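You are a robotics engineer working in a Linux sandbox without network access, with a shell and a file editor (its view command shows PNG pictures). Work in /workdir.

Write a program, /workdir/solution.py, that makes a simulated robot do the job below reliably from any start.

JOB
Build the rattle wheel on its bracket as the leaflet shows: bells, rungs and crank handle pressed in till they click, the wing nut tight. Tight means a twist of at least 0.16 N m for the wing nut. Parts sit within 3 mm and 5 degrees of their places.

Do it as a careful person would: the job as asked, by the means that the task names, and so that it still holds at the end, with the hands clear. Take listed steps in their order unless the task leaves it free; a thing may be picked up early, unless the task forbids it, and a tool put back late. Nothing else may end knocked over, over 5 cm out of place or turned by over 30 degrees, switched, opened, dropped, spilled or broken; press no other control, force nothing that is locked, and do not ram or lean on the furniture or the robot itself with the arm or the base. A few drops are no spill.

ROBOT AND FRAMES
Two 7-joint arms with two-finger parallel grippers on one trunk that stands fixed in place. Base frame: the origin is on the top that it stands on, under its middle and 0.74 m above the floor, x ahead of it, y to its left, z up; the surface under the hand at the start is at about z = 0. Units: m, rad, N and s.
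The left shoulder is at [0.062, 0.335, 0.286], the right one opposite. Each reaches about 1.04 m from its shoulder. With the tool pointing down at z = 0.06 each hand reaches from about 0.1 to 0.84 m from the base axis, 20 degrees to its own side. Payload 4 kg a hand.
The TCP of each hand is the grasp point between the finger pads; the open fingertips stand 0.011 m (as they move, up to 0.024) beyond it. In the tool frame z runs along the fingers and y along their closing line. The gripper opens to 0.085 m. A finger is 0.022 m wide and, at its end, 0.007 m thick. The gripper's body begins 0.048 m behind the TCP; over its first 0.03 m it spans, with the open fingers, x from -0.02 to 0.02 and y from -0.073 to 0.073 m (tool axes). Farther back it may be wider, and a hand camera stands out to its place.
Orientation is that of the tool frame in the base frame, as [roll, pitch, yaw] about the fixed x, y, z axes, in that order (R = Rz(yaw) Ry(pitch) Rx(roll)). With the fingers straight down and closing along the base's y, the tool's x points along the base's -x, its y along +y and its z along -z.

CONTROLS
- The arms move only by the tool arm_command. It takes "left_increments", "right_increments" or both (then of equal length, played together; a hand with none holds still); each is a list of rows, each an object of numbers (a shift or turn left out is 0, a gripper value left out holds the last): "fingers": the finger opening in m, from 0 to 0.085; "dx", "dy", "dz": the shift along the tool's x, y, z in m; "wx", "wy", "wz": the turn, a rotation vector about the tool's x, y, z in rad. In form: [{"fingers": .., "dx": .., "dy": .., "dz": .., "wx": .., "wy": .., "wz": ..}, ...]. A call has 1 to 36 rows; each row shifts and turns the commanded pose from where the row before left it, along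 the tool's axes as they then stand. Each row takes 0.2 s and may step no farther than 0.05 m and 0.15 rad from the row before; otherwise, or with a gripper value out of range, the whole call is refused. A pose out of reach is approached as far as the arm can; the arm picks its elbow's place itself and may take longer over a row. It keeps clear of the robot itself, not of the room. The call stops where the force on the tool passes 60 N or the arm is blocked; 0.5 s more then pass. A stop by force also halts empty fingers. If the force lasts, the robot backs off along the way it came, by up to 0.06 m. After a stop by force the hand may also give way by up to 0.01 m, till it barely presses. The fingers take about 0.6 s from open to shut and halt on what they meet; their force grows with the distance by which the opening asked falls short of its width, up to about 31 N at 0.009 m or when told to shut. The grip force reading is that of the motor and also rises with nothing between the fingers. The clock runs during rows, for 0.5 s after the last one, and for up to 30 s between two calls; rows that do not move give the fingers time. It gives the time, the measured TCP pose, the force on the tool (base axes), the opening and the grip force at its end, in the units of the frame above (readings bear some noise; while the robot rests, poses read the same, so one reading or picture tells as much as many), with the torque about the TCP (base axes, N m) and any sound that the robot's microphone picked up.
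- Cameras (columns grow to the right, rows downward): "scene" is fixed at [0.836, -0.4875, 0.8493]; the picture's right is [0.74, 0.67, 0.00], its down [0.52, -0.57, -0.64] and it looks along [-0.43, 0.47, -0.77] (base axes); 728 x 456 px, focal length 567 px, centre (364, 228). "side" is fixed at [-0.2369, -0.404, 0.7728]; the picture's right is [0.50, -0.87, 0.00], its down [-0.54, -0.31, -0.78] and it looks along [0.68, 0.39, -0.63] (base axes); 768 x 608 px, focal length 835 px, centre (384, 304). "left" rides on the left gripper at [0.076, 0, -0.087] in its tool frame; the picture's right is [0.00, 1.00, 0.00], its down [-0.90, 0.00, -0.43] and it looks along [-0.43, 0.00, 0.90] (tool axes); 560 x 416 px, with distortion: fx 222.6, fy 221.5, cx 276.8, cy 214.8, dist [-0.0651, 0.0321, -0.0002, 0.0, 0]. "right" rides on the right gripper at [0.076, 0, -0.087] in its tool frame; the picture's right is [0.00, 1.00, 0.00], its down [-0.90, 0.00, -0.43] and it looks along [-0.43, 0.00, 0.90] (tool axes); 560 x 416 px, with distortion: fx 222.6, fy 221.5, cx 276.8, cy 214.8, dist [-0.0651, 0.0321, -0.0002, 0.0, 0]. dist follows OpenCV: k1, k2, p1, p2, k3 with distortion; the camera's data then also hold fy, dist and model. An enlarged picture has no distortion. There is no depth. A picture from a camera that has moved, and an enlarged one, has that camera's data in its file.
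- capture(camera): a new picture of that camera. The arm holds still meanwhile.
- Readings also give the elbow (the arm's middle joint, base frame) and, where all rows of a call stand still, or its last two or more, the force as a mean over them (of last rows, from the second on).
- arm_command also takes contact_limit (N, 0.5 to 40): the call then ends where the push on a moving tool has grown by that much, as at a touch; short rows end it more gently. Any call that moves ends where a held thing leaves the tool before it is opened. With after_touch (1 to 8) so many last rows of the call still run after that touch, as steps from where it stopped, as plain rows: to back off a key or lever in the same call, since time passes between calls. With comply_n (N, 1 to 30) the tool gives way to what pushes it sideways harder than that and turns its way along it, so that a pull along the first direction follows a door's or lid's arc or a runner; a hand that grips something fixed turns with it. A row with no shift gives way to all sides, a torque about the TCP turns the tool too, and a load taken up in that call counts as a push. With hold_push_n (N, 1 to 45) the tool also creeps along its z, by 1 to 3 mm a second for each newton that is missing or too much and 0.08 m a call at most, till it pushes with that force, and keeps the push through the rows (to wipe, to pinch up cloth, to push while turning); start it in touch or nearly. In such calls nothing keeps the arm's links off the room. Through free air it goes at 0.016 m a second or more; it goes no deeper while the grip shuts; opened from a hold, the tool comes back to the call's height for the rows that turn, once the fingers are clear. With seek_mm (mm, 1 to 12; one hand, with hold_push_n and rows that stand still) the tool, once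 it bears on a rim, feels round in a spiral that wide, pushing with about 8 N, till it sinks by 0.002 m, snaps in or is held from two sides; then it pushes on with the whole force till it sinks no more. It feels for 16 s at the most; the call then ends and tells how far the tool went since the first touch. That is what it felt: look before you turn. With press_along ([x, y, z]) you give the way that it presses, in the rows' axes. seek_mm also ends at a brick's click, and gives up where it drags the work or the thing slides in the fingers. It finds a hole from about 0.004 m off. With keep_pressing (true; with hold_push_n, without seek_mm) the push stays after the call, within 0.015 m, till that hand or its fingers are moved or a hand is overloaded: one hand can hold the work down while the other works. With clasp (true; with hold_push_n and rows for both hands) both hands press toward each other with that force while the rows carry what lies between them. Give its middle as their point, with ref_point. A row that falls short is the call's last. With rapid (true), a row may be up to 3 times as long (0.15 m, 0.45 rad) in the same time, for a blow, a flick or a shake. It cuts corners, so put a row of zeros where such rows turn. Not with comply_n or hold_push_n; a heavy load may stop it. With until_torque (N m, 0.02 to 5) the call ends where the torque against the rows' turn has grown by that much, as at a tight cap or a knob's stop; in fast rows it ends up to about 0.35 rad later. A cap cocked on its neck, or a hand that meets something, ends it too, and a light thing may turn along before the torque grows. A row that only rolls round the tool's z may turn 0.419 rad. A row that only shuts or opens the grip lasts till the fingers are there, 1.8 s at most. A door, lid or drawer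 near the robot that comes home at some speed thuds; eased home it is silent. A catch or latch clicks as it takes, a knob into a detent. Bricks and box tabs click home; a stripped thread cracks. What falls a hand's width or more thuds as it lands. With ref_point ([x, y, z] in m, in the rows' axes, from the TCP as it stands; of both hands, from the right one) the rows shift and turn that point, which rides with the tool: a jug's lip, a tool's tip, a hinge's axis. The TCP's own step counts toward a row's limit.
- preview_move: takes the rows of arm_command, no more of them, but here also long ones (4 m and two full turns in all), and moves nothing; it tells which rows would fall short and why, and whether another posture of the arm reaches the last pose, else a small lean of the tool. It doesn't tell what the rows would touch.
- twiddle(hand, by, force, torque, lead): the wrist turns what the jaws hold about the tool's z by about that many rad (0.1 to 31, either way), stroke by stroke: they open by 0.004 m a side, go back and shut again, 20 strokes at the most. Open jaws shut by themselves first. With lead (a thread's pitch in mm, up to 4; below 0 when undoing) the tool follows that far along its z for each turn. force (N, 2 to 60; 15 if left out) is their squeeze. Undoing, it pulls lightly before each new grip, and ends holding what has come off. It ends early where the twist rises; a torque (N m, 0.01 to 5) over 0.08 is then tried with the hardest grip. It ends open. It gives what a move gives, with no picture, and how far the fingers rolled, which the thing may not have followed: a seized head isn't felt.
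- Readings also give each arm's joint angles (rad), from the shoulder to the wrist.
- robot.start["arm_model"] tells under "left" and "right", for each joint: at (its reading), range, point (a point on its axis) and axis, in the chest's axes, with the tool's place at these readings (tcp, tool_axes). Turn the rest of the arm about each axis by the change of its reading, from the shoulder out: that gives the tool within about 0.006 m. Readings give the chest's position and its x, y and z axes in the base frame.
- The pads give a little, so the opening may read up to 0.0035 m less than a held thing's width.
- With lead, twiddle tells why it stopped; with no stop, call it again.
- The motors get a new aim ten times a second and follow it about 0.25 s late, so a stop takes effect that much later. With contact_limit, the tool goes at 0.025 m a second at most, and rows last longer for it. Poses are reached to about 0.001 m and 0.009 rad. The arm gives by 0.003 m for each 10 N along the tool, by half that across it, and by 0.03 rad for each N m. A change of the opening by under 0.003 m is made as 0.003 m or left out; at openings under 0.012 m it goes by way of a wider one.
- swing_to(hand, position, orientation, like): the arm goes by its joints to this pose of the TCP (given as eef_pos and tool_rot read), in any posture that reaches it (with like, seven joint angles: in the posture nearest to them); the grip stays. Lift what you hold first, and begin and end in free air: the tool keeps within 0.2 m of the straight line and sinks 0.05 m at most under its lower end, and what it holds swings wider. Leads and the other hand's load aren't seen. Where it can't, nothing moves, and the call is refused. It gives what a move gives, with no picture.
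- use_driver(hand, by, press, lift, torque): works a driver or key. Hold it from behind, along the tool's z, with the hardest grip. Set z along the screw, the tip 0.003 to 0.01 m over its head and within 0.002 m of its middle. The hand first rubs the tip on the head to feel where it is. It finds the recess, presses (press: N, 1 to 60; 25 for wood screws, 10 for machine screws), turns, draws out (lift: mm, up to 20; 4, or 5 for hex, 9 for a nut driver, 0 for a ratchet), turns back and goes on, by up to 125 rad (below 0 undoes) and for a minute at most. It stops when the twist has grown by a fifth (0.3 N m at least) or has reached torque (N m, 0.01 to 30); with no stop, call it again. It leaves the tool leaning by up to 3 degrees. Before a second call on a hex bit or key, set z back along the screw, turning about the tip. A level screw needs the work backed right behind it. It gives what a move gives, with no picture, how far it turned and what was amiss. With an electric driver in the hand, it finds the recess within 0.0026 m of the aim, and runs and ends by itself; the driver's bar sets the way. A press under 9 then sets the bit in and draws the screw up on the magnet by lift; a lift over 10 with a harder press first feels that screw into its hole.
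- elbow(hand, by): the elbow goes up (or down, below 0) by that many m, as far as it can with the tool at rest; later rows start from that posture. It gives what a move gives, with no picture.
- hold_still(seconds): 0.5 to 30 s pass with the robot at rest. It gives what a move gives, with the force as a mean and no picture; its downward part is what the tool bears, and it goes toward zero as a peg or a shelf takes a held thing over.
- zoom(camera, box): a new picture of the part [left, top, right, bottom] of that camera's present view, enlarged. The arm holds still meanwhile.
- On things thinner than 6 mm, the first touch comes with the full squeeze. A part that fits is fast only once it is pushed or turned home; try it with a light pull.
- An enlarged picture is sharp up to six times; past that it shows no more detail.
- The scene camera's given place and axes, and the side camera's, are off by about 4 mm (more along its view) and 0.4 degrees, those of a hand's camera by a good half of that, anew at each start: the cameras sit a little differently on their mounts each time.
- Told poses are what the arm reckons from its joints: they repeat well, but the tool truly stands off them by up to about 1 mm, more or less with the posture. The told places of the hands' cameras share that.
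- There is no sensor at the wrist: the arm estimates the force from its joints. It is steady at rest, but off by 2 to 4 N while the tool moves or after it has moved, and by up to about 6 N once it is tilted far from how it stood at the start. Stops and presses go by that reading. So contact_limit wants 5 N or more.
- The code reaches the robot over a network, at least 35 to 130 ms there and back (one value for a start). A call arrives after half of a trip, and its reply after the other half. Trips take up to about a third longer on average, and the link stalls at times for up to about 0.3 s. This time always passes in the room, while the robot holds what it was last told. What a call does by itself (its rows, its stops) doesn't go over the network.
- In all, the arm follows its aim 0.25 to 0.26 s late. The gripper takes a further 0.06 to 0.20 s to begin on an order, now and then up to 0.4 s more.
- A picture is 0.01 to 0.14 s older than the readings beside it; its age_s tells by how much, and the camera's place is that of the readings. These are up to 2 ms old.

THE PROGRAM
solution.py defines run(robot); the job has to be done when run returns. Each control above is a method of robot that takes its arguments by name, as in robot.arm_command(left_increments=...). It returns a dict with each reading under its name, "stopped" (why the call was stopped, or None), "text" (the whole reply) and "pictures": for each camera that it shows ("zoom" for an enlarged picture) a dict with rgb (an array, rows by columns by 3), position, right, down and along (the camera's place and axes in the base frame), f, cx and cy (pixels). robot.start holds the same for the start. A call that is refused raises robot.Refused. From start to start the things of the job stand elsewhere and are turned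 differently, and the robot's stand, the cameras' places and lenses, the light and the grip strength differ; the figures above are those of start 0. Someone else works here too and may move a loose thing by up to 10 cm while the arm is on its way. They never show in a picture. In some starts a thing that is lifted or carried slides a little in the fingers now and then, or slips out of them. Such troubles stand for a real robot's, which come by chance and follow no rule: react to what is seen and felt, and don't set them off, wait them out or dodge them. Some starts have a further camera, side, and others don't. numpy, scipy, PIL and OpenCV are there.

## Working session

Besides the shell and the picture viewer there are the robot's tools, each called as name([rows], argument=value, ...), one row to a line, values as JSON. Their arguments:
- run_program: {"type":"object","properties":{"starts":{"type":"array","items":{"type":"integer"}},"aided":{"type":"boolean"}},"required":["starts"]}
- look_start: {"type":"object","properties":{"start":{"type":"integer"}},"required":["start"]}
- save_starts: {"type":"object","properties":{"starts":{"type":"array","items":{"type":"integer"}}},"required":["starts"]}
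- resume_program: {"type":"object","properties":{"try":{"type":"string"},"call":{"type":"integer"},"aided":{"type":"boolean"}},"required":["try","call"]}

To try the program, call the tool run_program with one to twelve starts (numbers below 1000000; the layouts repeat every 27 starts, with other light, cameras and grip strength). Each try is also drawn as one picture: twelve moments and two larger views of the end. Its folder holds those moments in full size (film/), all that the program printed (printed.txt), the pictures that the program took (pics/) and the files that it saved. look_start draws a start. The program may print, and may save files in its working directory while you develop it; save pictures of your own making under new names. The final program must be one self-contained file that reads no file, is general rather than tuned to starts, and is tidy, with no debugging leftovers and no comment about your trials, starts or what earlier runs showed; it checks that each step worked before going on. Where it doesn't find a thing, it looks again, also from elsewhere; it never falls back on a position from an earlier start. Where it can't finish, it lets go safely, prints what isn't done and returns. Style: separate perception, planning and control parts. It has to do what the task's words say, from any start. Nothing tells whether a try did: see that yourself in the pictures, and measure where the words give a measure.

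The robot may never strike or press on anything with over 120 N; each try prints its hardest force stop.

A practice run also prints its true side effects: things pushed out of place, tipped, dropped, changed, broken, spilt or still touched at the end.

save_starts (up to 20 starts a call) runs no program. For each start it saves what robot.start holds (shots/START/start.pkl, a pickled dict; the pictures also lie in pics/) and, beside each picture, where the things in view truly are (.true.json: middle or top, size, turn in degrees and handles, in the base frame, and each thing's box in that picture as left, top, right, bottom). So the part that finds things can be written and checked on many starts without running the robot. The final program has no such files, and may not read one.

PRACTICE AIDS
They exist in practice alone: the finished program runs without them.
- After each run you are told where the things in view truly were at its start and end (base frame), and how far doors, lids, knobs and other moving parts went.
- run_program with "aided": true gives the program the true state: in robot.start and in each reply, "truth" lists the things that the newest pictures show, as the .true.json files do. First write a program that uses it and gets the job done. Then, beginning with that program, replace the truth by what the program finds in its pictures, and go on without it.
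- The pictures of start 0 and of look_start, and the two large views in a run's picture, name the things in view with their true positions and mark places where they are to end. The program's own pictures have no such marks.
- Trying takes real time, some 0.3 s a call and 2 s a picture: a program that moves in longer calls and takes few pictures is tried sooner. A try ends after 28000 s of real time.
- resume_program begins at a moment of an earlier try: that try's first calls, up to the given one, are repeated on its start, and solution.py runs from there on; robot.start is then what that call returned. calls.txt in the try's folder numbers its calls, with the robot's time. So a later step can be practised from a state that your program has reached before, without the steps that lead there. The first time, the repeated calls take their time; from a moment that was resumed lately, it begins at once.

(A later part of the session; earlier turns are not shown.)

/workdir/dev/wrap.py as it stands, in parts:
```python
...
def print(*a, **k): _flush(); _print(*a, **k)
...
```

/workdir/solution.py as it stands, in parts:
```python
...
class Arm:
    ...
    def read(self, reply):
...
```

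run_program(starts=[1003,1012,1020,1033,1047,1060])

```text
start 1003: the program ran to its end; ended at 745 s after 481 calls; force stops 0; side effects: none; picture: runs/059_start1003/film.png
truly, at the start (base frame, m): axle spacer middle [0.608, 0.027, 0.027], turned 96.0 degrees; hub disc middle [0.808, 0.091, 0.029], turned -88.0 degrees; cover disc middle [0.883, -0.093, 0.013], turned 153.0 degrees; nylon washer middle [0.558, 0.022, 0.029], turned 96.0 degrees; spool rung middle [0.617, -0.073, 0.037], turned 96.0 degrees; spool rung middle [0.622, -0.123, 0.037], turned 96.0 degrees; spool rung middle [0.568, -0.078, 0.037], turned 96.0 degrees; spool rung middle [0.572, -0.128, 0.037], turned 96.0 degrees; spool rung middle [0.518, -0.083, 0.037], turned 96.0 degrees; spool rung middle [0.523, -0.133, 0.037], turned 96.0 degrees; brass bell middle [0.612, -0.023, 0.034], turned 96.0 degrees; brass bell middle [0.563, -0.028, 0.034], turned 96.0 degrees; crank handle middle [0.513, -0.033, 0.035], turned 96.0 degrees; wing nut middle [0.508, 0.017, 0.03], turned -94.0 degrees; checked napkin middle [0.29, 0.08, 0.001], its own corners [[0.439, 0.23, 0.002], [0.14, 0.23, 0.0], [0.14, -0.07, 0.0], [0.44, -0.07, 0.0]], 100% lying open; parts holder middle [0.565, -0.053, 0.016], turned -174.0 degrees
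truly, at the end (base frame, m): axle spacer middle [0.7, -0.015, 0.023], turned 56.0 degrees; hub disc middle [0.7, -0.015, 0.059], turned 0.0 degrees; cover disc middle [0.7, -0.015, 0.101], turned -180.0 degrees; nylon washer middle [0.7, -0.015, 0.117], turned 89.0 degrees; spool rung middle [0.678, -0.053, 0.066], turned 103.0 degrees; spool rung middle [0.656, -0.014, 0.066], turned 77.0 degrees; spool rung middle [0.723, 0.023, 0.066], turned 106.0 degrees; spool rung middle [0.722, -0.053, 0.066], turned 103.0 degrees; spool rung middle [0.679, 0.024, 0.066], turned 92.0 degrees; spool rung middle [0.744, -0.015, 0.066], turned 53.0 degrees; brass bell middle [0.723, -0.002, 0.056], turned -44.0 degrees; brass bell middle [0.678, -0.028, 0.056], turned 31.0 degrees; crank handle middle [0.662, -0.037, 0.113], turned 45.0 degrees; wing nut middle [0.7, -0.015, 0.13], turned -121.0 degrees
rung 6 pressed in: the rung slipped out of the fingers

start 1012: the program ran to its end; ended at 621 s after 436 calls; force stops 0; side effects: none; picture: runs/059_start1012/film.png
truly, at the start (base frame, m): axle spacer middle [0.524, -0.17, 0.027], turned -71.0 degrees; hub disc middle [0.296, 0.025, 0.029], turned 141.0 degrees; cover disc middle [0.106, 0.161, 0.013], turned -149.0 degrees; nylon washer middle [0.572, -0.154, 0.029], turned -71.0 degrees; spool rung middle [0.492, -0.075, 0.037], turned -71.0 degrees; spool rung middle [0.476, -0.028, 0.037], turned -71.0 degrees; spool rung middle [0.54, -0.059, 0.037], turned -71.0 degrees; spool rung middle [0.524, -0.011, 0.037], turned -71.0 degrees; spool rung middle [0.587, -0.043, 0.037], turned -71.0 degrees; spool rung middle [0.571, 0.005, 0.037], turned -71.0 degrees; brass bell middle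 [0.508, -0.122, 0.034], turned -71.0 degrees; brass bell middle [0.556, -0.106, 0.034], turned -71.0 degrees; crank handle middle [0.603, -0.09, 0.035], turned -71.0 degrees; wing nut middle [0.619, -0.137, 0.03], turned 99.0 degrees; rattle wheel leaflet middle [0.514, 0.323, 0.133], turned 0.0 degrees; parts holder middle [0.548, -0.082, 0.016], turned 19.0 degrees
truly, at the end (base frame, m): axle spacer middle [0.399, 0.015, 0.023], turned -46.0 degrees; hub disc middle [0.4, 0.015, 0.059], turned 1.0 degrees; cover disc middle [0.4, 0.015, 0.101], turned 1.0 degrees; nylon washer middle [0.4, 0.015, 0.117], turned -59.0 degrees; spool rung middle [0.378, -0.024, 0.066], turned 165.0 degrees; spool rung middle [0.377, 0.053, 0.066], turned 166.0 degrees; spool rung middle [0.421, 0.053, 0.066], turned 167.0 degrees; spool rung middle [0.422, -0.023, 0.066], turned 167.0 degrees; spool rung middle [0.356, 0.014, 0.066], turned 179.0 degrees; spool rung middle [0.444, 0.015, 0.066], turned -177.0 degrees; brass bell middle [0.422, 0.028, 0.056], turned 94.0 degrees; brass bell middle [0.377, 0.001, 0.056], turned 162.0 degrees; crank handle middle [0.437, 0.037, 0.113], turned -60.0 degrees; wing nut middle [0.4, 0.015, 0.13], turned 121.0 degrees; rattle wheel leaflet middle [0.514, 0.323, 0.133], turned 0.0 degrees

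start 1020: the program ran to its end; ended at 737 s after 493 calls; force stops 0; side effects: none; picture: runs/059_start1020/film.png
truly, at the start (base frame, m): axle spacer middle [0.506, -0.102, 0.027], turned -93.0 degrees; hub disc middle [0.357, -0.229, 0.029], turned 22.0 degrees; cover disc middle [0.158, 0.127, 0.013], turned -129.0 degrees; nylon washer middle [0.556, -0.104, 0.029], turned -93.0 degrees; spool rung middle [0.511, -0.002, 0.037], turned -93.0 degrees; spool rung middle [0.514, 0.048, 0.037], turned -93.0 degrees; spool rung middle [0.561, -0.004, 0.037], turned -93.0 degrees; spool rung middle [0.564, 0.046, 0.037], turned -93.0 degrees; spool rung middle [0.611, -0.007, 0.037], turned -93.0 degrees; spool rung middle [0.614, 0.043, 0.037], turned -93.0 degrees; brass bell middle [0.509, -0.052, 0.034], turned -93.0 degrees; brass bell middle [0.559, -0.054, 0.034], turned -93.0 degrees; crank handle middle [0.609, -0.057, 0.035], turned -93.0 degrees; wing nut middle [0.606, -0.107, 0.03], turned 77.0 degrees; rattle wheel leaflet middle [0.523, 0.244, 0.133], turned -16.0 degrees; parts holder middle [0.56, -0.029, 0.016], turned -3.0 degrees
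truly, at the end (base frame, m): axle spacer middle [0.399, 0.015, 0.023], turned -64.0 degrees; hub disc middle [0.4, 0.015, 0.059], turned 180.0 degrees; cover disc middle [0.4, 0.015, 0.101], turned 0.0 degrees; nylon washer middle [0.4, 0.015, 0.117], turned -75.0 degrees; spool rung middle [0.378, 0.053, 0.066], turned 44.0 degrees; spool rung middle [0.421, -0.023, 0.066], turned 42.0 degrees; spool rung middle [0.422, 0.053, 0.066], turned 65.0 degrees; spool rung middle [0.356, 0.015, 0.066], turned 40.0 degrees; spool rung middle [0.444, 0.015, 0.066], turned 47.0 degrees; spool rung middle [0.377, -0.023, 0.066], turned 46.0 degrees; brass bell middle [0.422, 0.028, 0.056], turned 42.0 degrees; brass bell middle [0.377, 0.002, 0.056], turned 32.0 degrees; crank handle middle [0.438, 0.037, 0.113], turned -75.0 degrees; wing nut middle [0.4, 0.015, 0.13], turned 90.0 degrees; rattle wheel leaflet middle [0.523, 0.244, 0.133], turned -16.0 degrees
cover disc on the rungs: the cover disc slipped out of the fingers

start 1033: the program ran to its end; ended at 847 s after 553 calls; force stops 0; side effects: none; picture: runs/059_start1033/film.png
truly, at the start (base frame, m): axle spacer middle [0.624, 0.142, 0.027], turned 79.0 degrees; hub disc middle [0.82, 0.061, 0.029], turned -22.0 degrees; cover disc middle [0.82, -0.117, 0.013], turned 101.0 degrees; nylon washer middle [0.575, 0.152, 0.029], turned 79.0 degrees; spool rung middle [0.605, 0.044, 0.037], turned 79.0 degrees; spool rung middle [0.595, -0.005, 0.037], turned 79.0 degrees; spool rung middle [0.556, 0.054, 0.037], turned 79.0 degrees; spool rung middle [0.546, 0.005, 0.037], turned 79.0 degrees; spool rung middle [0.507, 0.064, 0.037], turned 79.0 degrees; spool rung middle [0.497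, 0.015, 0.037], turned 79.0 degrees; brass bell middle [0.614, 0.093, 0.034], turned 79.0 degrees; brass bell middle [0.565, 0.103, 0.034], turned 79.0 degrees; crank handle middle [0.516, 0.113, 0.035], turned 79.0 degrees; wing nut middle [0.526, 0.162, 0.03], turned -111.0 degrees; parts holder middle [0.561, 0.079, 0.016], turned 169.0 degrees; checked napkin middle [0.29, 0.08, 0.001], its own corners [[0.439, 0.23, 0.002], [0.14, 0.23, 0.0], [0.14, -0.07, 0.0], [0.44, -0.07, 0.0]], 100% lying open
truly, at the end (base frame, m): axle spacer middle [0.7, -0.015, 0.023], turned 19.0 degrees; hub disc middle [0.7, -0.015, 0.059], turned 179.0 degrees; cover disc middle [0.7, -0.015, 0.101], turned 180.0 degrees; nylon washer middle [0.7, -0.015, 0.117], turned 32.0 degrees; spool rung middle [0.656, -0.014, 0.066], turned 91.0 degrees; spool rung middle [0.678, -0.053, 0.066], turned 132.0 degrees; spool rung middle [0.679, 0.024, 0.066], turned 75.0 degrees; spool rung middle [0.744, -0.015, 0.066], turned 103.0 degrees; spool rung middle [0.723, 0.023, 0.066], turned 120.0 degrees; spool rung middle [0.722, -0.053, 0.066], turned 148.0 degrees; brass bell middle [0.723, -0.002, 0.056], turned -148.0 degrees; brass bell middle [0.678, -0.027, 0.056], turned 148.0 degrees; crank handle middle [0.662, -0.036, 0.113], turned 45.0 degrees; wing nut middle [0.7, -0.015, 0.13], turned -135.0 degrees
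cover disc on the rungs: the cover disc slipped out of the fingers

start 1047: the program ran to its end; ended at 616 s after 439 calls; force stops 0; side effects: none; picture: runs/059_start1047/film.png
truly, at the start (base frame, m): axle spacer middle [0.506, -0.102, 0.027], turned -93.0 degrees; hub disc middle [0.357, -0.229, 0.029], turned 22.0 degrees; cover disc middle [0.158, 0.127, 0.013], turned -129.0 degrees; nylon washer middle [0.556, -0.104, 0.029], turned -93.0 degrees; spool rung middle [0.511, -0.002, 0.037], turned -93.0 degrees; spool rung middle [0.514, 0.048, 0.037], turned -93.0 degrees; spool rung middle [0.561, -0.004, 0.037], turned -93.0 degrees; spool rung middle [0.564, 0.045, 0.037], turned -93.0 degrees; spool rung middle [0.611, -0.007, 0.037], turned -93.0 degrees; spool rung middle [0.614, 0.043, 0.037], turned -93.0 degrees; brass bell middle [0.509, -0.052, 0.034], turned -93.0 degrees; brass bell middle [0.559, -0.054, 0.034], turned -93.0 degrees; crank handle middle [0.609, -0.057, 0.035], turned -93.0 degrees; wing nut middle [0.606, -0.107, 0.03], turned 77.0 degrees; rattle wheel leaflet middle [0.523, 0.244, 0.133], turned -16.0 degrees
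truly, at the end (base frame, m): axle spacer middle [0.4, 0.014, 0.023], turned -53.0 degrees; hub disc middle [0.4, 0.015, 0.059], turned 179.0 degrees; cover disc middle [0.4, 0.015, 0.101], turned 0.0 degrees; nylon washer middle [0.4, 0.015, 0.117], turned -75.0 degrees; spool rung middle [0.378, 0.053, 0.066], turned 43.0 degrees; spool rung middle [0.421, -0.024, 0.066], turned 46.0 degrees; spool rung middle [0.422, 0.053, 0.066], turned 43.0 degrees; spool rung middle [0.356, 0.015, 0.066], turned 28.0 degrees; spool rung middle [0.444, 0.014, 0.066], turned 42.0 degrees; spool rung middle [0.377, -0.023, 0.066], turned 51.0 degrees; brass bell middle [0.422, 0.028, 0.056], turned 44.0 degrees; brass bell middle [0.377, 0.002, 0.056], turned 31.0 degrees; crank handle middle [0.438, 0.036, 0.113], turned -67.0 degrees; wing nut middle [0.4, 0.015, 0.13], turned 90.0 degrees; rattle wheel leaflet middle [0.523, 0.244, 0.133], turned -16.0 degrees

start 1060: the program ran to its end; ended at 728 s after 475 calls; force stops 0; side effects: none; picture: runs/059_start1060/film.png
truly, at the start (base frame, m): axle spacer middle [0.624, 0.142, 0.027], turned 79.0 degrees; hub disc middle [0.82, 0.061, 0.029], turned -22.0 degrees; cover disc middle [0.82, -0.117, 0.013], turned 101.0 degrees; nylon washer middle [0.575, 0.152, 0.029], turned 79.0 degrees; spool rung middle [0.605, 0.044, 0.037], turned 79.0 degrees; spool rung middle [0.595, -0.005, 0.037], turned 79.0 degrees; spool rung middle [0.556, 0.054, 0.037], turned 79.0 degrees; spool rung middle [0.546, 0.005, 0.037], turned 79.0 degrees; spool rung middle [0.507, 0.064, 0.037], turned 79.0 degrees; spool rung middle [0.497, 0.015, 0.037], turned 79.0 degrees; brass bell middle [0.614,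 0.093, 0.034], turned 79.0 degrees; brass bell middle [0.565, 0.103, 0.034], turned 79.0 degrees; crank handle middle [0.516, 0.113, 0.035], turned 79.0 degrees; wing nut middle [0.526, 0.162, 0.03], turned -111.0 degrees; parts holder middle [0.561, 0.079, 0.016], turned 169.0 degrees; checked napkin middle [0.29, 0.08, 0.001], its own corners [[0.439, 0.23, 0.002], [0.14, 0.23, 0.0], [0.14, -0.07, 0.0], [0.44, -0.07, 0.0]], 100% lying open
truly, at the end (base frame, m): axle spacer middle [0.7, -0.015, 0.023], turned 20.0 degrees; hub disc middle [0.7, -0.015, 0.059], turned 179.0 degrees; cover disc middle [0.7, -0.015, 0.101], turned 178.0 degrees; nylon washer middle [0.7, -0.015, 0.117], turned 59.0 degrees; spool rung middle [0.656, -0.014, 0.066], turned 90.0 degrees; spool rung middle [0.678, -0.052, 0.066], turned 147.0 degrees; spool rung middle [0.722, -0.053, 0.066], turned 126.0 degrees; spool rung middle [0.723, 0.023, 0.066], turned 150.0 degrees; spool rung middle [0.744, -0.016, 0.066], turned 86.0 degrees; spool rung middle [0.679, 0.024, 0.066], turned 75.0 degrees; brass bell middle [0.723, -0.002, 0.056], turned -124.0 degrees; brass bell middle [0.678, -0.027, 0.056], turned 150.0 degrees; crank handle middle [0.662, -0.036, 0.113], turned 44.0 degrees; wing nut middle [0.7, -0.015, 0.13], turned -120.0 degrees
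```

run_program(starts=[2002,2012,2023,2035,2037,2042])

```text
start 2002: the program ran to its end; ended at 793 s after 503 calls; force stops 0; side effects: none; picture: runs/060_start2002/film.png
truly, at the start (base frame, m): axle spacer middle [0.608, 0.027, 0.027], turned 96.0 degrees; hub disc middle [0.808, 0.091, 0.029], turned -88.0 degrees; cover disc middle [0.883, -0.093, 0.013], turned 153.0 degrees; nylon washer middle [0.558, 0.022, 0.029], turned 96.0 degrees; spool rung middle [0.617, -0.073, 0.037], turned 96.0 degrees; spool rung middle [0.622, -0.123, 0.037], turned 96.0 degrees; spool rung middle [0.568, -0.078, 0.037], turned 96.0 degrees; spool rung middle [0.572, -0.127, 0.037], turned 96.0 degrees; spool rung middle [0.518, -0.083, 0.037], turned 96.0 degrees; spool rung middle [0.523, -0.132, 0.037], turned 96.0 degrees; brass bell middle [0.612, -0.023, 0.034], turned 96.0 degrees; brass bell middle [0.563, -0.028, 0.034], turned 96.0 degrees; crank handle middle [0.513, -0.033, 0.035], turned 96.0 degrees; wing nut middle [0.508, 0.017, 0.03], turned -94.0 degrees; rattle wheel leaflet middle [0.684, -0.314, 0.133], turned 175.0 degrees; checked napkin middle [0.29, 0.08, 0.001], its own corners [[0.438, 0.23, 0.002], [0.14, 0.23, 0.0], [0.14, -0.07, 0.0], [0.44, -0.07, 0.0]], 100% lying open
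truly, at the end (base frame, m): axle spacer middle [0.7, -0.015, 0.023], turned 48.0 degrees; hub disc middle [0.7, -0.014, 0.059], turned 1.0 degrees; cover disc middle [0.7, -0.014, 0.101], turned -178.0 degrees; nylon washer middle [0.7, -0.014, 0.117], turned 106.0 degrees; spool rung middle [0.679, -0.053, 0.066], turned 94.0 degrees; spool rung middle [0.656, -0.015, 0.066], turned 93.0 degrees; spool rung middle [0.721, 0.024, 0.066], turned 108.0 degrees; spool rung middle [0.723, -0.052, 0.066], turned 106.0 degrees; spool rung middle [0.677, 0.023, 0.066], turned 18.0 degrees; spool rung middle [0.744, -0.014, 0.066], turned 94.0 degrees; brass bell middle [0.722, -0.001, 0.056], turned -42.0 degrees; brass bell middle [0.678, -0.028, 0.056], turned 30.0 degrees; crank handle middle [0.663, -0.038, 0.113], turned 42.0 degrees; wing nut middle [0.7, -0.015, 0.13], turned -120.0 degrees
rung 6 pressed in: the rung slipped out of the fingers

start 2012: the program ran to its end; ended at 764 s after 502 calls; force stops 0; side effects: none; picture: runs/060_start2012/film.png
truly, at the start (base frame, m): axle spacer middle [0.577, 0.025, 0.027], turned 95.0 degrees; hub disc middle [0.84, 0.07, 0.029], turned -97.0 degrees; cover disc middle [0.932, -0.098, 0.013], turned -51.0 degrees; nylon washer middle [0.527, 0.021, 0.029], turned 95.0 degrees; spool rung middle [0.585, -0.075, 0.037], turned 95.0 degrees; spool rung middle [0.589, -0.125, 0.037], turned 95.0 degrees; spool rung middle [0.535, -0.079, 0.037], turned 95.0 degrees; spool rung middle [0.539, -0.129, 0.037], turned 95.0 degrees; spool rung middle [0.485, -0.083, 0.037], turned 95.0 degrees; spool rung middle [0.49, -0.133, 0.037], turned 95.0 degrees; brass bell middle [0.581,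 -0.025, 0.034], turned 95.0 degrees; brass bell middle [0.531, -0.029, 0.034], turned 95.0 degrees; crank handle middle [0.481, -0.033, 0.035], turned 95.0 degrees; wing nut middle [0.477, 0.017, 0.03], turned -95.0 degrees; parts holder middle [0.533, -0.054, 0.016], turned -175.0 degrees; checked napkin middle [0.29, 0.08, 0.001], its own corners [[0.438, 0.23, 0.002], [0.14, 0.23, 0.0], [0.14, -0.07, 0.0], [0.44, -0.07, 0.0]], 100% lying open
truly, at the end (base frame, m): axle spacer middle [0.7, -0.015, 0.023], turned 15.0 degrees; hub disc middle [0.7, -0.014, 0.059], turned -179.0 degrees; cover disc middle [0.7, -0.014, 0.101], turned 180.0 degrees; nylon washer middle [0.7, -0.015, 0.117], turned 90.0 degrees; spool rung middle [0.722, 0.024, 0.066], turned -91.0 degrees; spool rung middle [0.744, -0.014, 0.066], turned -87.0 degrees; spool rung middle [0.678, 0.024, 0.066], turned -95.0 degrees; spool rung middle [0.679, -0.053, 0.066], turned -75.0 degrees; spool rung middle [0.723, -0.052, 0.066], turned -164.0 degrees; spool rung middle [0.656, -0.015, 0.066], turned -133.0 degrees; brass bell middle [0.678, -0.028, 0.056], turned 31.0 degrees; brass bell middle [0.723, -0.001, 0.056], turned -146.0 degrees; crank handle middle [0.662, -0.036, 0.113], turned 45.0 degrees; wing nut middle [0.7, -0.015, 0.13], turned -120.0 degrees

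start 2023: the program ran to its end; ended at 693 s after 451 calls; force stops 0; side effects: none; picture: runs/060_start2023/film.png
truly, at the start (base frame, m): axle spacer middle [0.615, 0.097, 0.027], turned 82.0 degrees; hub disc middle [0.709, 0.22, 0.029], turned 173.0 degrees; cover disc middle [0.919, -0.03, 0.013], turned 142.0 degrees; nylon washer middle [0.565, 0.104, 0.029], turned 82.0 degrees; spool rung middle [0.601, -0.002, 0.037], turned 82.0 degrees; spool rung middle [0.595, -0.052, 0.037], turned 82.0 degrees; spool rung middle [0.552, 0.004, 0.037], turned 82.0 degrees; spool rung middle [0.545, -0.045, 0.037], turned 82.0 degrees; spool rung middle [0.502, 0.011, 0.037], turned 82.0 degrees; spool rung middle [0.496, -0.038, 0.037], turned 82.0 degrees; brass bell middle [0.608, 0.047, 0.034], turned 82.0 degrees; brass bell middle [0.559, 0.054, 0.034], turned 82.0 degrees; crank handle middle [0.509, 0.061, 0.035], turned 82.0 degrees; wing nut middle [0.516, 0.11, 0.03], turned -108.0 degrees; checked napkin middle [0.29, 0.13, 0.001], its own corners [[0.438, 0.28, 0.002], [0.14, 0.28, 0.0], [0.14, -0.02, 0.0], [0.44, -0.02, 0.0]], 100% lying open; parts holder middle [0.555, 0.029, 0.016], turned 172.0 degrees
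truly, at the end (base frame, m): axle spacer middle [0.7, 0.036, 0.023], turned 135.0 degrees; hub disc middle [0.7, 0.036, 0.059], turned 0.0 degrees; cover disc middle [0.7, 0.036, 0.101], turned -180.0 degrees; nylon washer middle [0.7, 0.035, 0.117], turned 77.0 degrees; spool rung middle [0.656, 0.035, 0.066], turned 152.0 degrees; spool rung middle [0.678, -0.003, 0.066], turned 163.0 degrees; spool rung middle [0.678, 0.074, 0.066], turned 154.0 degrees; spool rung middle [0.744, 0.036, 0.066], turned 146.0 degrees; spool rung middle [0.722, -0.002, 0.066], turned 150.0 degrees; spool rung middle [0.722, 0.074, 0.066], turned -179.0 degrees; brass bell middle [0.723, 0.049, 0.056], turned -34.0 degrees; brass bell middle [0.678, 0.023, 0.056], turned -150.0 degrees; crank handle middle [0.662, 0.013, 0.113], turned 119.0 degrees; wing nut middle [0.7, 0.035, 0.13], turned 0.0 degrees

start 2035: the program ran to its end; ended at 608 s after 415 calls; force stops 0; side effects: none; picture: runs/060_start2035/film.png
truly, at the start (base frame, m): axle spacer middle [0.571, -0.372, 0.027], turned 34.0 degrees; hub disc middle [0.768, -0.34, 0.029], turned -156.0 degrees; cover disc middle [0.686, -0.548, 0.013], turned -60.0 degrees; nylon washer middle [0.542, -0.33, 0.029], turned 34.0 degrees; spool rung middle [0.488, -0.428, 0.037], turned 34.0 degrees; spool rung middle [0.447, -0.456, 0.037], turned 34.0 degrees; spool rung middle [0.46, -0.387, 0.037], turned 34.0 degrees; spool rung middle [0.418, -0.415, 0.037], turned 34.0 degrees; spool rung middle [0.432, -0.345, 0.037], turned 34.0 degrees; spool rung middle [0.39, -0.373, 0.037], turned 34.0 degrees; brass bell middle [0.529, -0.4, 0.034], turned 34.0 degrees; brass bell middle [0.501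, -0.359, 0.034], turned 34.0 degrees; crank handle middle [0.473, -0.317, 0.035], turned 34.0 degrees; wing nut middle [0.514, -0.289, 0.03], turned -156.0 degrees; rattle wheel leaflet middle [0.391, -0.693, 0.133], turned 139.0 degrees; checked napkin middle [0.367, -0.113, 0.001], its own corners [[0.579, -0.112, 0.002], [0.368, 0.099, 0.0], [0.155, -0.113, 0.0], [0.368, -0.325, 0.0]], 100% lying open
truly, at the end (base frame, m): axle spacer middle [0.591, -0.47, 0.023], turned 52.0 degrees; hub disc middle [0.591, -0.47, 0.059], turned -45.0 degrees; cover disc middle [0.591, -0.47, 0.101], turned 136.0 degrees; nylon washer middle [0.591, -0.47, 0.117], turned 15.0 degrees; spool rung middle [0.602, -0.428, 0.066], turned 91.0 degrees; spool rung middle [0.58, -0.513, 0.066], turned -179.0 degrees; spool rung middle [0.56, -0.439, 0.066], turned 166.0 degrees; spool rung middle [0.622, -0.501, 0.066], turned 164.0 degrees; spool rung middle [0.548, -0.482, 0.066], turned 172.0 degrees; spool rung middle [0.633, -0.459, 0.066], turned 153.0 degrees; brass bell middle [0.616, -0.477, 0.056], turned 164.0 degrees; brass bell middle [0.566, -0.464, 0.056], turned 167.0 degrees; crank handle middle [0.548, -0.46, 0.113], turned -15.0 degrees; wing nut middle [0.59, -0.47, 0.13], turned -180.0 degrees; rattle wheel leaflet middle [0.391, -0.693, 0.133], turned 139.0 degrees

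start 2037: the program ran to its end; ended at 613 s after 416 calls; force stops 0; side effects: none; picture: runs/060_start2037/film.png
truly, at the start (base frame, m): axle spacer middle [0.657, -0.323, 0.027], turned 41.0 degrees; hub disc middle [0.734, -0.685, 0.029], turned -155.0 degrees; cover disc middle [0.596, -0.6, 0.013], turned -40.0 degrees; nylon washer middle [0.624, -0.286, 0.029], turned 41.0 degrees; spool rung middle [0.581, -0.389, 0.037], turned 41.0 degrees; spool rung middle [0.544, -0.422, 0.037], turned 41.0 degrees; spool rung middle [0.549, -0.351, 0.037], turned 41.0 degrees; spool rung middle [0.511, -0.384, 0.037], turned 41.0 degrees; spool rung middle [0.516, -0.314, 0.037], turned 41.0 degrees; spool rung middle [0.478, -0.346, 0.037], turned 41.0 degrees; brass bell middle [0.619, -0.356, 0.034], turned 41.0 degrees; brass bell middle [0.586, -0.318, 0.034], turned 41.0 degrees; crank handle middle [0.553, -0.281, 0.035], turned 41.0 degrees; wing nut middle [0.591, -0.248, 0.03], turned -149.0 degrees; checked napkin middle [0.367, -0.113, 0.001], its own corners [[0.579, -0.112, 0.002], [0.368, 0.099, 0.0], [0.155, -0.113, 0.0], [0.368, -0.325, 0.0]], 100% lying open; rattle wheel leaflet middle [0.422, -0.721, 0.133], turned 137.0 degrees
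truly, at the end (base frame, m): axle spacer middle [0.591, -0.47, 0.023], turned 74.0 degrees; hub disc middle [0.591, -0.47, 0.059], turned -45.0 degrees; cover disc middle [0.591, -0.47, 0.101], turned 136.0 degrees; nylon washer middle [0.591, -0.47, 0.117], turned 15.0 degrees; spool rung middle [0.602, -0.428, 0.066], turned 179.0 degrees; spool rung middle [0.58, -0.513, 0.066], turned 151.0 degrees; spool rung middle [0.633, -0.459, 0.066], turned 120.0 degrees; spool rung middle [0.56, -0.439, 0.066], turned 149.0 degrees; spool rung middle [0.622, -0.501, 0.066], turned 118.0 degrees; spool rung middle [0.548, -0.482, 0.066], turned 62.0 degrees; brass bell middle [0.616, -0.477, 0.056], turned 163.0 degrees; brass bell middle [0.566, -0.464, 0.056], turned 171.0 degrees; crank handle middle [0.548, -0.46, 0.113], turned 1.0 degrees; wing nut middle [0.59, -0.47, 0.13], turned -165.0 degrees

start 2042: the program ran to its end; ended at 622 s after 435 calls; force stops 0; side effects: none; picture: runs/060_start2042/film.png
truly, at the start (base frame, m): axle spacer middle [0.552, -0.266, 0.027], turned 42.0 degrees; hub disc middle [0.671, -0.43, 0.029], turned 101.0 degrees; cover disc middle [0.548, -0.564, 0.013], turned 117.0 degrees; nylon washer middle [0.518, -0.229, 0.029], turned 42.0 degrees; spool rung middle [0.477, -0.333, 0.037], turned 42.0 degrees; spool rung middle [0.44, -0.367, 0.037], turned 42.0 degrees; spool rung middle [0.444, -0.296, 0.037], turned 42.0 degrees; spool rung middle [0.407, -0.329, 0.037], turned 42.0 degrees; spool rung middle [0.41, -0.259, 0.037], turned 42.0 degrees; spool rung middle [0.373, -0.292, 0.037], turned 42.0 degrees; brass bell middle [0.514, -0.299, 0.034], turned 42.0 degrees; brass bell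 middle [0.481, -0.262, 0.034], turned 42.0 degrees; crank handle middle [0.447, -0.225, 0.035], turned 42.0 degrees; wing nut middle [0.484, -0.192, 0.03], turned -148.0 degrees; rattle wheel leaflet middle [0.327, -0.621, 0.133], turned 136.0 degrees; parts holder middle [0.462, -0.279, 0.016], turned 132.0 degrees
truly, at the end (base frame, m): axle spacer middle [0.52, -0.399, 0.023], turned 43.0 degrees; hub disc middle [0.52, -0.4, 0.059], turned 134.0 degrees; cover disc middle [0.52, -0.4, 0.101], turned 134.0 degrees; nylon washer middle [0.52, -0.4, 0.117], turned 15.0 degrees; spool rung middle [0.532, -0.357, 0.066], turned 150.0 degrees; spool rung middle [0.477, -0.41, 0.066], turned 74.0 degrees; spool rung middle [0.508, -0.442, 0.066], turned 87.0 degrees; spool rung middle [0.563, -0.389, 0.066], turned 57.0 degrees; spool rung middle [0.49, -0.368, 0.066], turned 90.0 degrees; spool rung middle [0.55, -0.431, 0.066], turned 106.0 degrees; brass bell middle [0.495, -0.392, 0.056], turned -15.0 degrees; brass bell middle [0.545, -0.407, 0.056], turned -18.0 degrees; crank handle middle [0.478, -0.388, 0.113], turned -16.0 degrees; wing nut middle [0.52, -0.4, 0.13], turned 179.0 degrees; rattle wheel leaflet middle [0.327, -0.621, 0.133], turned 136.0 degrees
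```

```bash
cd /workdir; md5sum solution.py versions/v57.py; cat src/*.py | md5sum; grep -n -E "open\(|pickle|truth|\.load|import |print\(|sleep|TODO|debug|start [0-9]|trial|earlier run" solution.py; python - <<'E'
import ast,re
src=open('solution.py').read(); t=ast.parse(src)
names=[]
for n in ast.walk(t):
    if isinstance(n,(ast.FunctionDef,ast.ClassDef)): names.append(n.name)
for n in t.body:
    if isinstance(n,ast.Assign):
        for x in n.targets:
            names+= [y.id for y in ast.walk(x) if isinstance(y,ast.Name)]
    if isinstance(n,(ast.Import,ast.ImportFrom)):
        names+=[(a.asname or a.name).split('.')[0] for a in n.names]
print('unused:',[n for n in set(names) if len(re.findall(r'\b'+n+r'\b',src))<2 and not n.startswith('__')])
E
sed -n 1,45p solution.py; cat src/80_handler.py
```

```text
5abda0c6450437b370866e648e68ce3b  solution.py
5abda0c6450437b370866e648e68ce3b  versions/v57.py
5abda0c6450437b370866e648e68ce3b  -
6:import contextlib
7:import copy
8:import functools
9:import itertools
10:from collections import namedtuple
12:import cv2
13:import numpy as np
14:from scipy.ndimage import gaussian_filter1d, maximum_filter
15:from scipy.optimize import least_squares
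16:from scipy.spatial.transform import Rotation
2370:                    print(f'{name}: {setback}')
2765:        print(f'Stopped: {impasse}. Not done: {", ".join(name for name, _ in job.steps)}.')
2769:        print(f'The hand could not be taken away: {setback}')
unused: []
"""Builds the rattle wheel on its bracket, in the order of the leaflet.

Parts of this file: geometry, the models of the things, perception, planning, control, the job.
Lengths are in mm and angles in rad; poses are 4 x 4 matrices in the robot's base frame.
"""
import contextlib
import copy
import functools
import itertools
from collections import namedtuple

import cv2
import numpy as np
from scipy.ndimage import gaussian_filter1d, maximum_filter
from scipy.optimize import least_squares
from scipy.spatial.transform import Rotation

# ======================================================================================
# Geometry
# ======================================================================================

DEG = np.pi / 180
TURN = 2 * np.pi


def shift(x=0.0, y=0.0, z=0.0):
    pose = np.eye(4)
    pose[:3, 3] = x, y, z
    return pose


def twist(step):
    """The pose made of a shift (first three numbers) and a rotation vector (last three)."""
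    pose = shift(*step[:3])
    pose[:3, :3] = Rotation.from_rotvec(step[3:]).as_matrix()
    return pose


def untwist(pose):
    return np.r_[pose[:3, 3], Rotation.from_matrix(pose[:3, :3]).as_rotvec()]


def about(axis, angle):
    i, j = {'x': (1, 2), 'y': (2, 0), 'z': (0, 1)}[axis]
    pose = np.eye(4)
# ======================================================================================
# Handling: taking parts, setting them down, and picking up those that have fallen
# ======================================================================================

class Handler(Observer):
    def __init__(self, robot):
        super().__init__(robot)
        self.cleared = []  # spots of the table that something has been taken from
        self.holder_drawn = False  # the holder has been drawn aside
        self.first_sight = NO_FIX  # the held part in the tool frame, as it showed when it was taken

    def fetch(self, part, goals, free_yaw, entry):
        """Takes a part for one of the poses that `goals()` gives, and returns the one that the grasp suits."""
        for _ in range(6):
            if part.astray:
                self.search(part)
            else:
                self.overlook()
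            plan = None
            if lean_of(part.pose) < DEG and not (part.shape is COVER and apart(part.pose, self.axle) < 10):
                plan = self.approach(part, lambda: plan_transfer(self.world, self.arms, part, goals(), free_yaw, entry))
            if plan:
                self.grasp(part, plan)
                return plan.goal
            if not part.astray:
                self.rescue(part)
        raise Setback(f'the {part.shape.name} could not be taken')

    def approach(self, part, planner):
        """Goes before a part and looks at it, till it is where the plan takes it to be. Returns that plan.

        Returns None if there is no plan, or if the part is gone; it is then marked as astray.
        """
        for _ in range(4):
            plan = planner()
            if plan is None:
                return None
            self.take_arm(plan.arm)
            before = part.pose
            self.travel(before @ plan.grasp @ shift(z=-LOOK_BACK), plan.gap)
            if not self.spot(part) and not part.settled:
                part.failed.append(before @ plan.grasp)
                break
            moved = untwist(inverse(before) @ part.pose)
            if np.linalg.norm(moved[:3]) < 4 and np.linalg.norm(moved[3:]) < 8 * DEG:
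                return plan
        part.astray = True
        return None

    def grasp(self, part, plan):
        arm, tool, lying_at = self.arm, part.pose @ plan.grasp, part.pose
        part.astray = True
        part.failed.append(tool)
        arm.glide(arm.line(tool @ shift(z=-26), 15))
        if arm.run(arm.line(tool, 5), contact_limit=8):
            if apply(inverse(tool), arm.pose[:3, 3])[2] < -3:
                raise Setback(f'the fingers met something on the way to the {part.shape.name}')
            arm.nudge((0, 0, 0.8))
        arm.set_gap(0)
        if abs(arm.gap - plan.width + 0.5) > 2.5:
            arm.set_gap(plan.gap)
            raise Setback(f'the fingers did not close on the {part.shape.name}')
        local = inverse(arm.pose) @ part.pose
        local[1, 3] = 0 if lean_of(part.pose) < DEG else inverse(plan.grasp)[1, 3]
        part.put(arm.pose @ local, arm)
        arm.held, part.astray, part.failed, part.finds = part, False, [], []
        if apply(lying_at, part.shape.solids.surface(5))[:, 2].min() < 3:
            self.cleared.append(shift(*middle_of(part.shape, lying_at)[:2]))
        self.first_sight = self.look_in_hand((0.5, 0.5, 0, 0, 0, 0.1 * (part.shape in (HUB, COVER, NUT))))
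        if plan.pull.any():
            arm.nudge((0, 0, 1), plan.pull, step=5, contact_limit=6)

    def view_in_hand(self):
        part = self.arm.held
        return self.arm.look(middle_of(part.shape, part.pose), 2.3 * part.shape.radius + 0.5 * part.shape.height + 12)

    def look_in_hand(self, freedom):
        """The held part's fix in the tool frame."""
        arm, part = self.arm, self.arm.held
        fix = fit([self.view_in_hand()], part.shape, part.pose, freedom, self.world.screens(part), widths=(9, 5, 3))
        return fix._replace(pose=inverse(arm.pose) @ fix.pose)

    def check_hold(self):
        """Finds out whether the part has slid in the fingers, and takes that into account."""
        arm, part, first = self.arm, self.arm.held, self.first_sight
        if first.support < CLUTTER:
            return
        view, was, screens = self.view_in_hand(), arm.pose @ first.pose, self.world.screens(part)
        fixes = [fit([view], part.shape, shift(z=rise) @ was, (0.1, 0.1, 3 * (rise != 0), 0, 0, 0), screens)
                 for rise in (0, -1.5, -4, -6.5, -9, -11.5, 1.5, 4)]
        fix = max(fixes, key=lambda each: each.support + 0.05 * (each is fixes[0]))
        slide = fix.pose[2, 3] - was[2, 3]
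        if fix.support < 0.55 * first.support:
            raise Setback(f'the {part.shape.name} has turned in the fingers')
        if abs(slide) > 1:
            part.put(shift(z=slide) @ part.pose, arm)
            self.first_sight = first._replace(pose=inverse(arm.pose) @ shift(z=slide) @ was)

    def carry(self, goal):
        """Takes the held part to a pose."""
        self.travel(goal @ inverse(self.arm.held.local))

    def align(self, goal):
        self.arm.settle(goal @ inverse(self.arm.held.local))

    def let_go(self, pose, carrier=None):
        arm, part = self.arm, self.arm.held
        arm.held = None
        part.put(pose, carrier)
        arm.set_gap(arm.gap + ROOM_TO_CLOSE + 0.5)
        return part

    def clearings(self, shape):
        """Spots of the table that were seen to be free."""
        return plan_clearings(self.world, self.latest_overview, shape) + self.cleared

    def set_down(self, goal):
        """Lowers the held part to a clear spot and leaves it; where it comes to rest has to be seen."""
        arm = self.arm
        self.carry(shift(z=14) @ goal)
        if arm.nudge((0, 0, -19), step=4, contact_limit=7):
            arm.nudge((0, 0, 1))
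        part = self.let_go(goal)
        arm.glide(arm.line(shift(z=6) @ arm.aim @ shift(z=-30), 10))
        arm.glide(arm.line(shift(z=part.shape.height) @ arm.aim, 20))
        part.astray = True

    def rescue(self, part):
        """Takes a part as it lies, and stands it up on a clear spot, or at least lays it there more handily."""
        spots = self.clearings(part.shape) + [shift(*middle_of(part.shape, part.pose)[:2])] * int(part.pose[2, 3] < 14)
        plan = self.approach(part, lambda: plan_rescue(self.world, self.arms, part, spots))
        if plan:
            self.grasp(part, plan)
            self.set_down(plan.goal)
        elif not part.astray:
            part.astray = True
            if not self.make_room(middle_of(part.shape, part.pose)):
                self.push_clear(part)

    def make_room(self, point):
        """Draws the holder a little away from a point beside it, once at most; says whether it did."""
        arm, gap = self.arm, PIN_GRIP.width + ROOM_TO_CLOSE
        plan = None if self.holder_drawn else plan_room(self.world, arm, point)
        if plan:
            tool, slide = plan
            self.travel(shift(z=15) @ tool, gap)
            arm.nudge((0, 0, -15), step=5, contact_limit=8)
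            arm.set_gap(0)
            self.holder_drawn = True
            arm.nudge(slide, contact_limit=20)
            arm.set_gap(gap)
            arm.rise_to(arm.pose[2, 3] + 70)
        return bool(plan)

    def push_clear(self, part):
        """Pushes a part that lies too cramped to be taken more into the open."""
        plan = plan_push(self.world, self.arms, part)
        if plan is None:
            raise Setback(f'no way to get at the {part.shape.name}')
        arm, tool, slide = plan
        self.take_arm(arm)
        self.travel(tool @ shift(z=-LOOK_BACK), 0)
        if not arm.run(arm.line(tool, 5), contact_limit=8):
            arm.nudge(slide, contact_limit=8)
            part.put(shift(*(arm.pose - tool)[:2, 3]) @ part.pose)
        arm.glide(arm.line(arm.aim @ shift(z=-LOOK_BACK), 10))

    def put_aside(self):
        """Stands the held part on a clear spot, so that it can be taken anew."""
        arm, part = self.arm, self.arm.held
        turn, spots = about('z', heading_of(inverse(part.local))), self.clearings(part.shape)
        _, goal = plan_set_down(self.world, arm, part, inverse(part.local @ turn), arm.gap, spots, True)
        if goal is None:
            self.let_go(part.pose).astray = True
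        else:
            self.set_down(goal @ inverse(turn))
```

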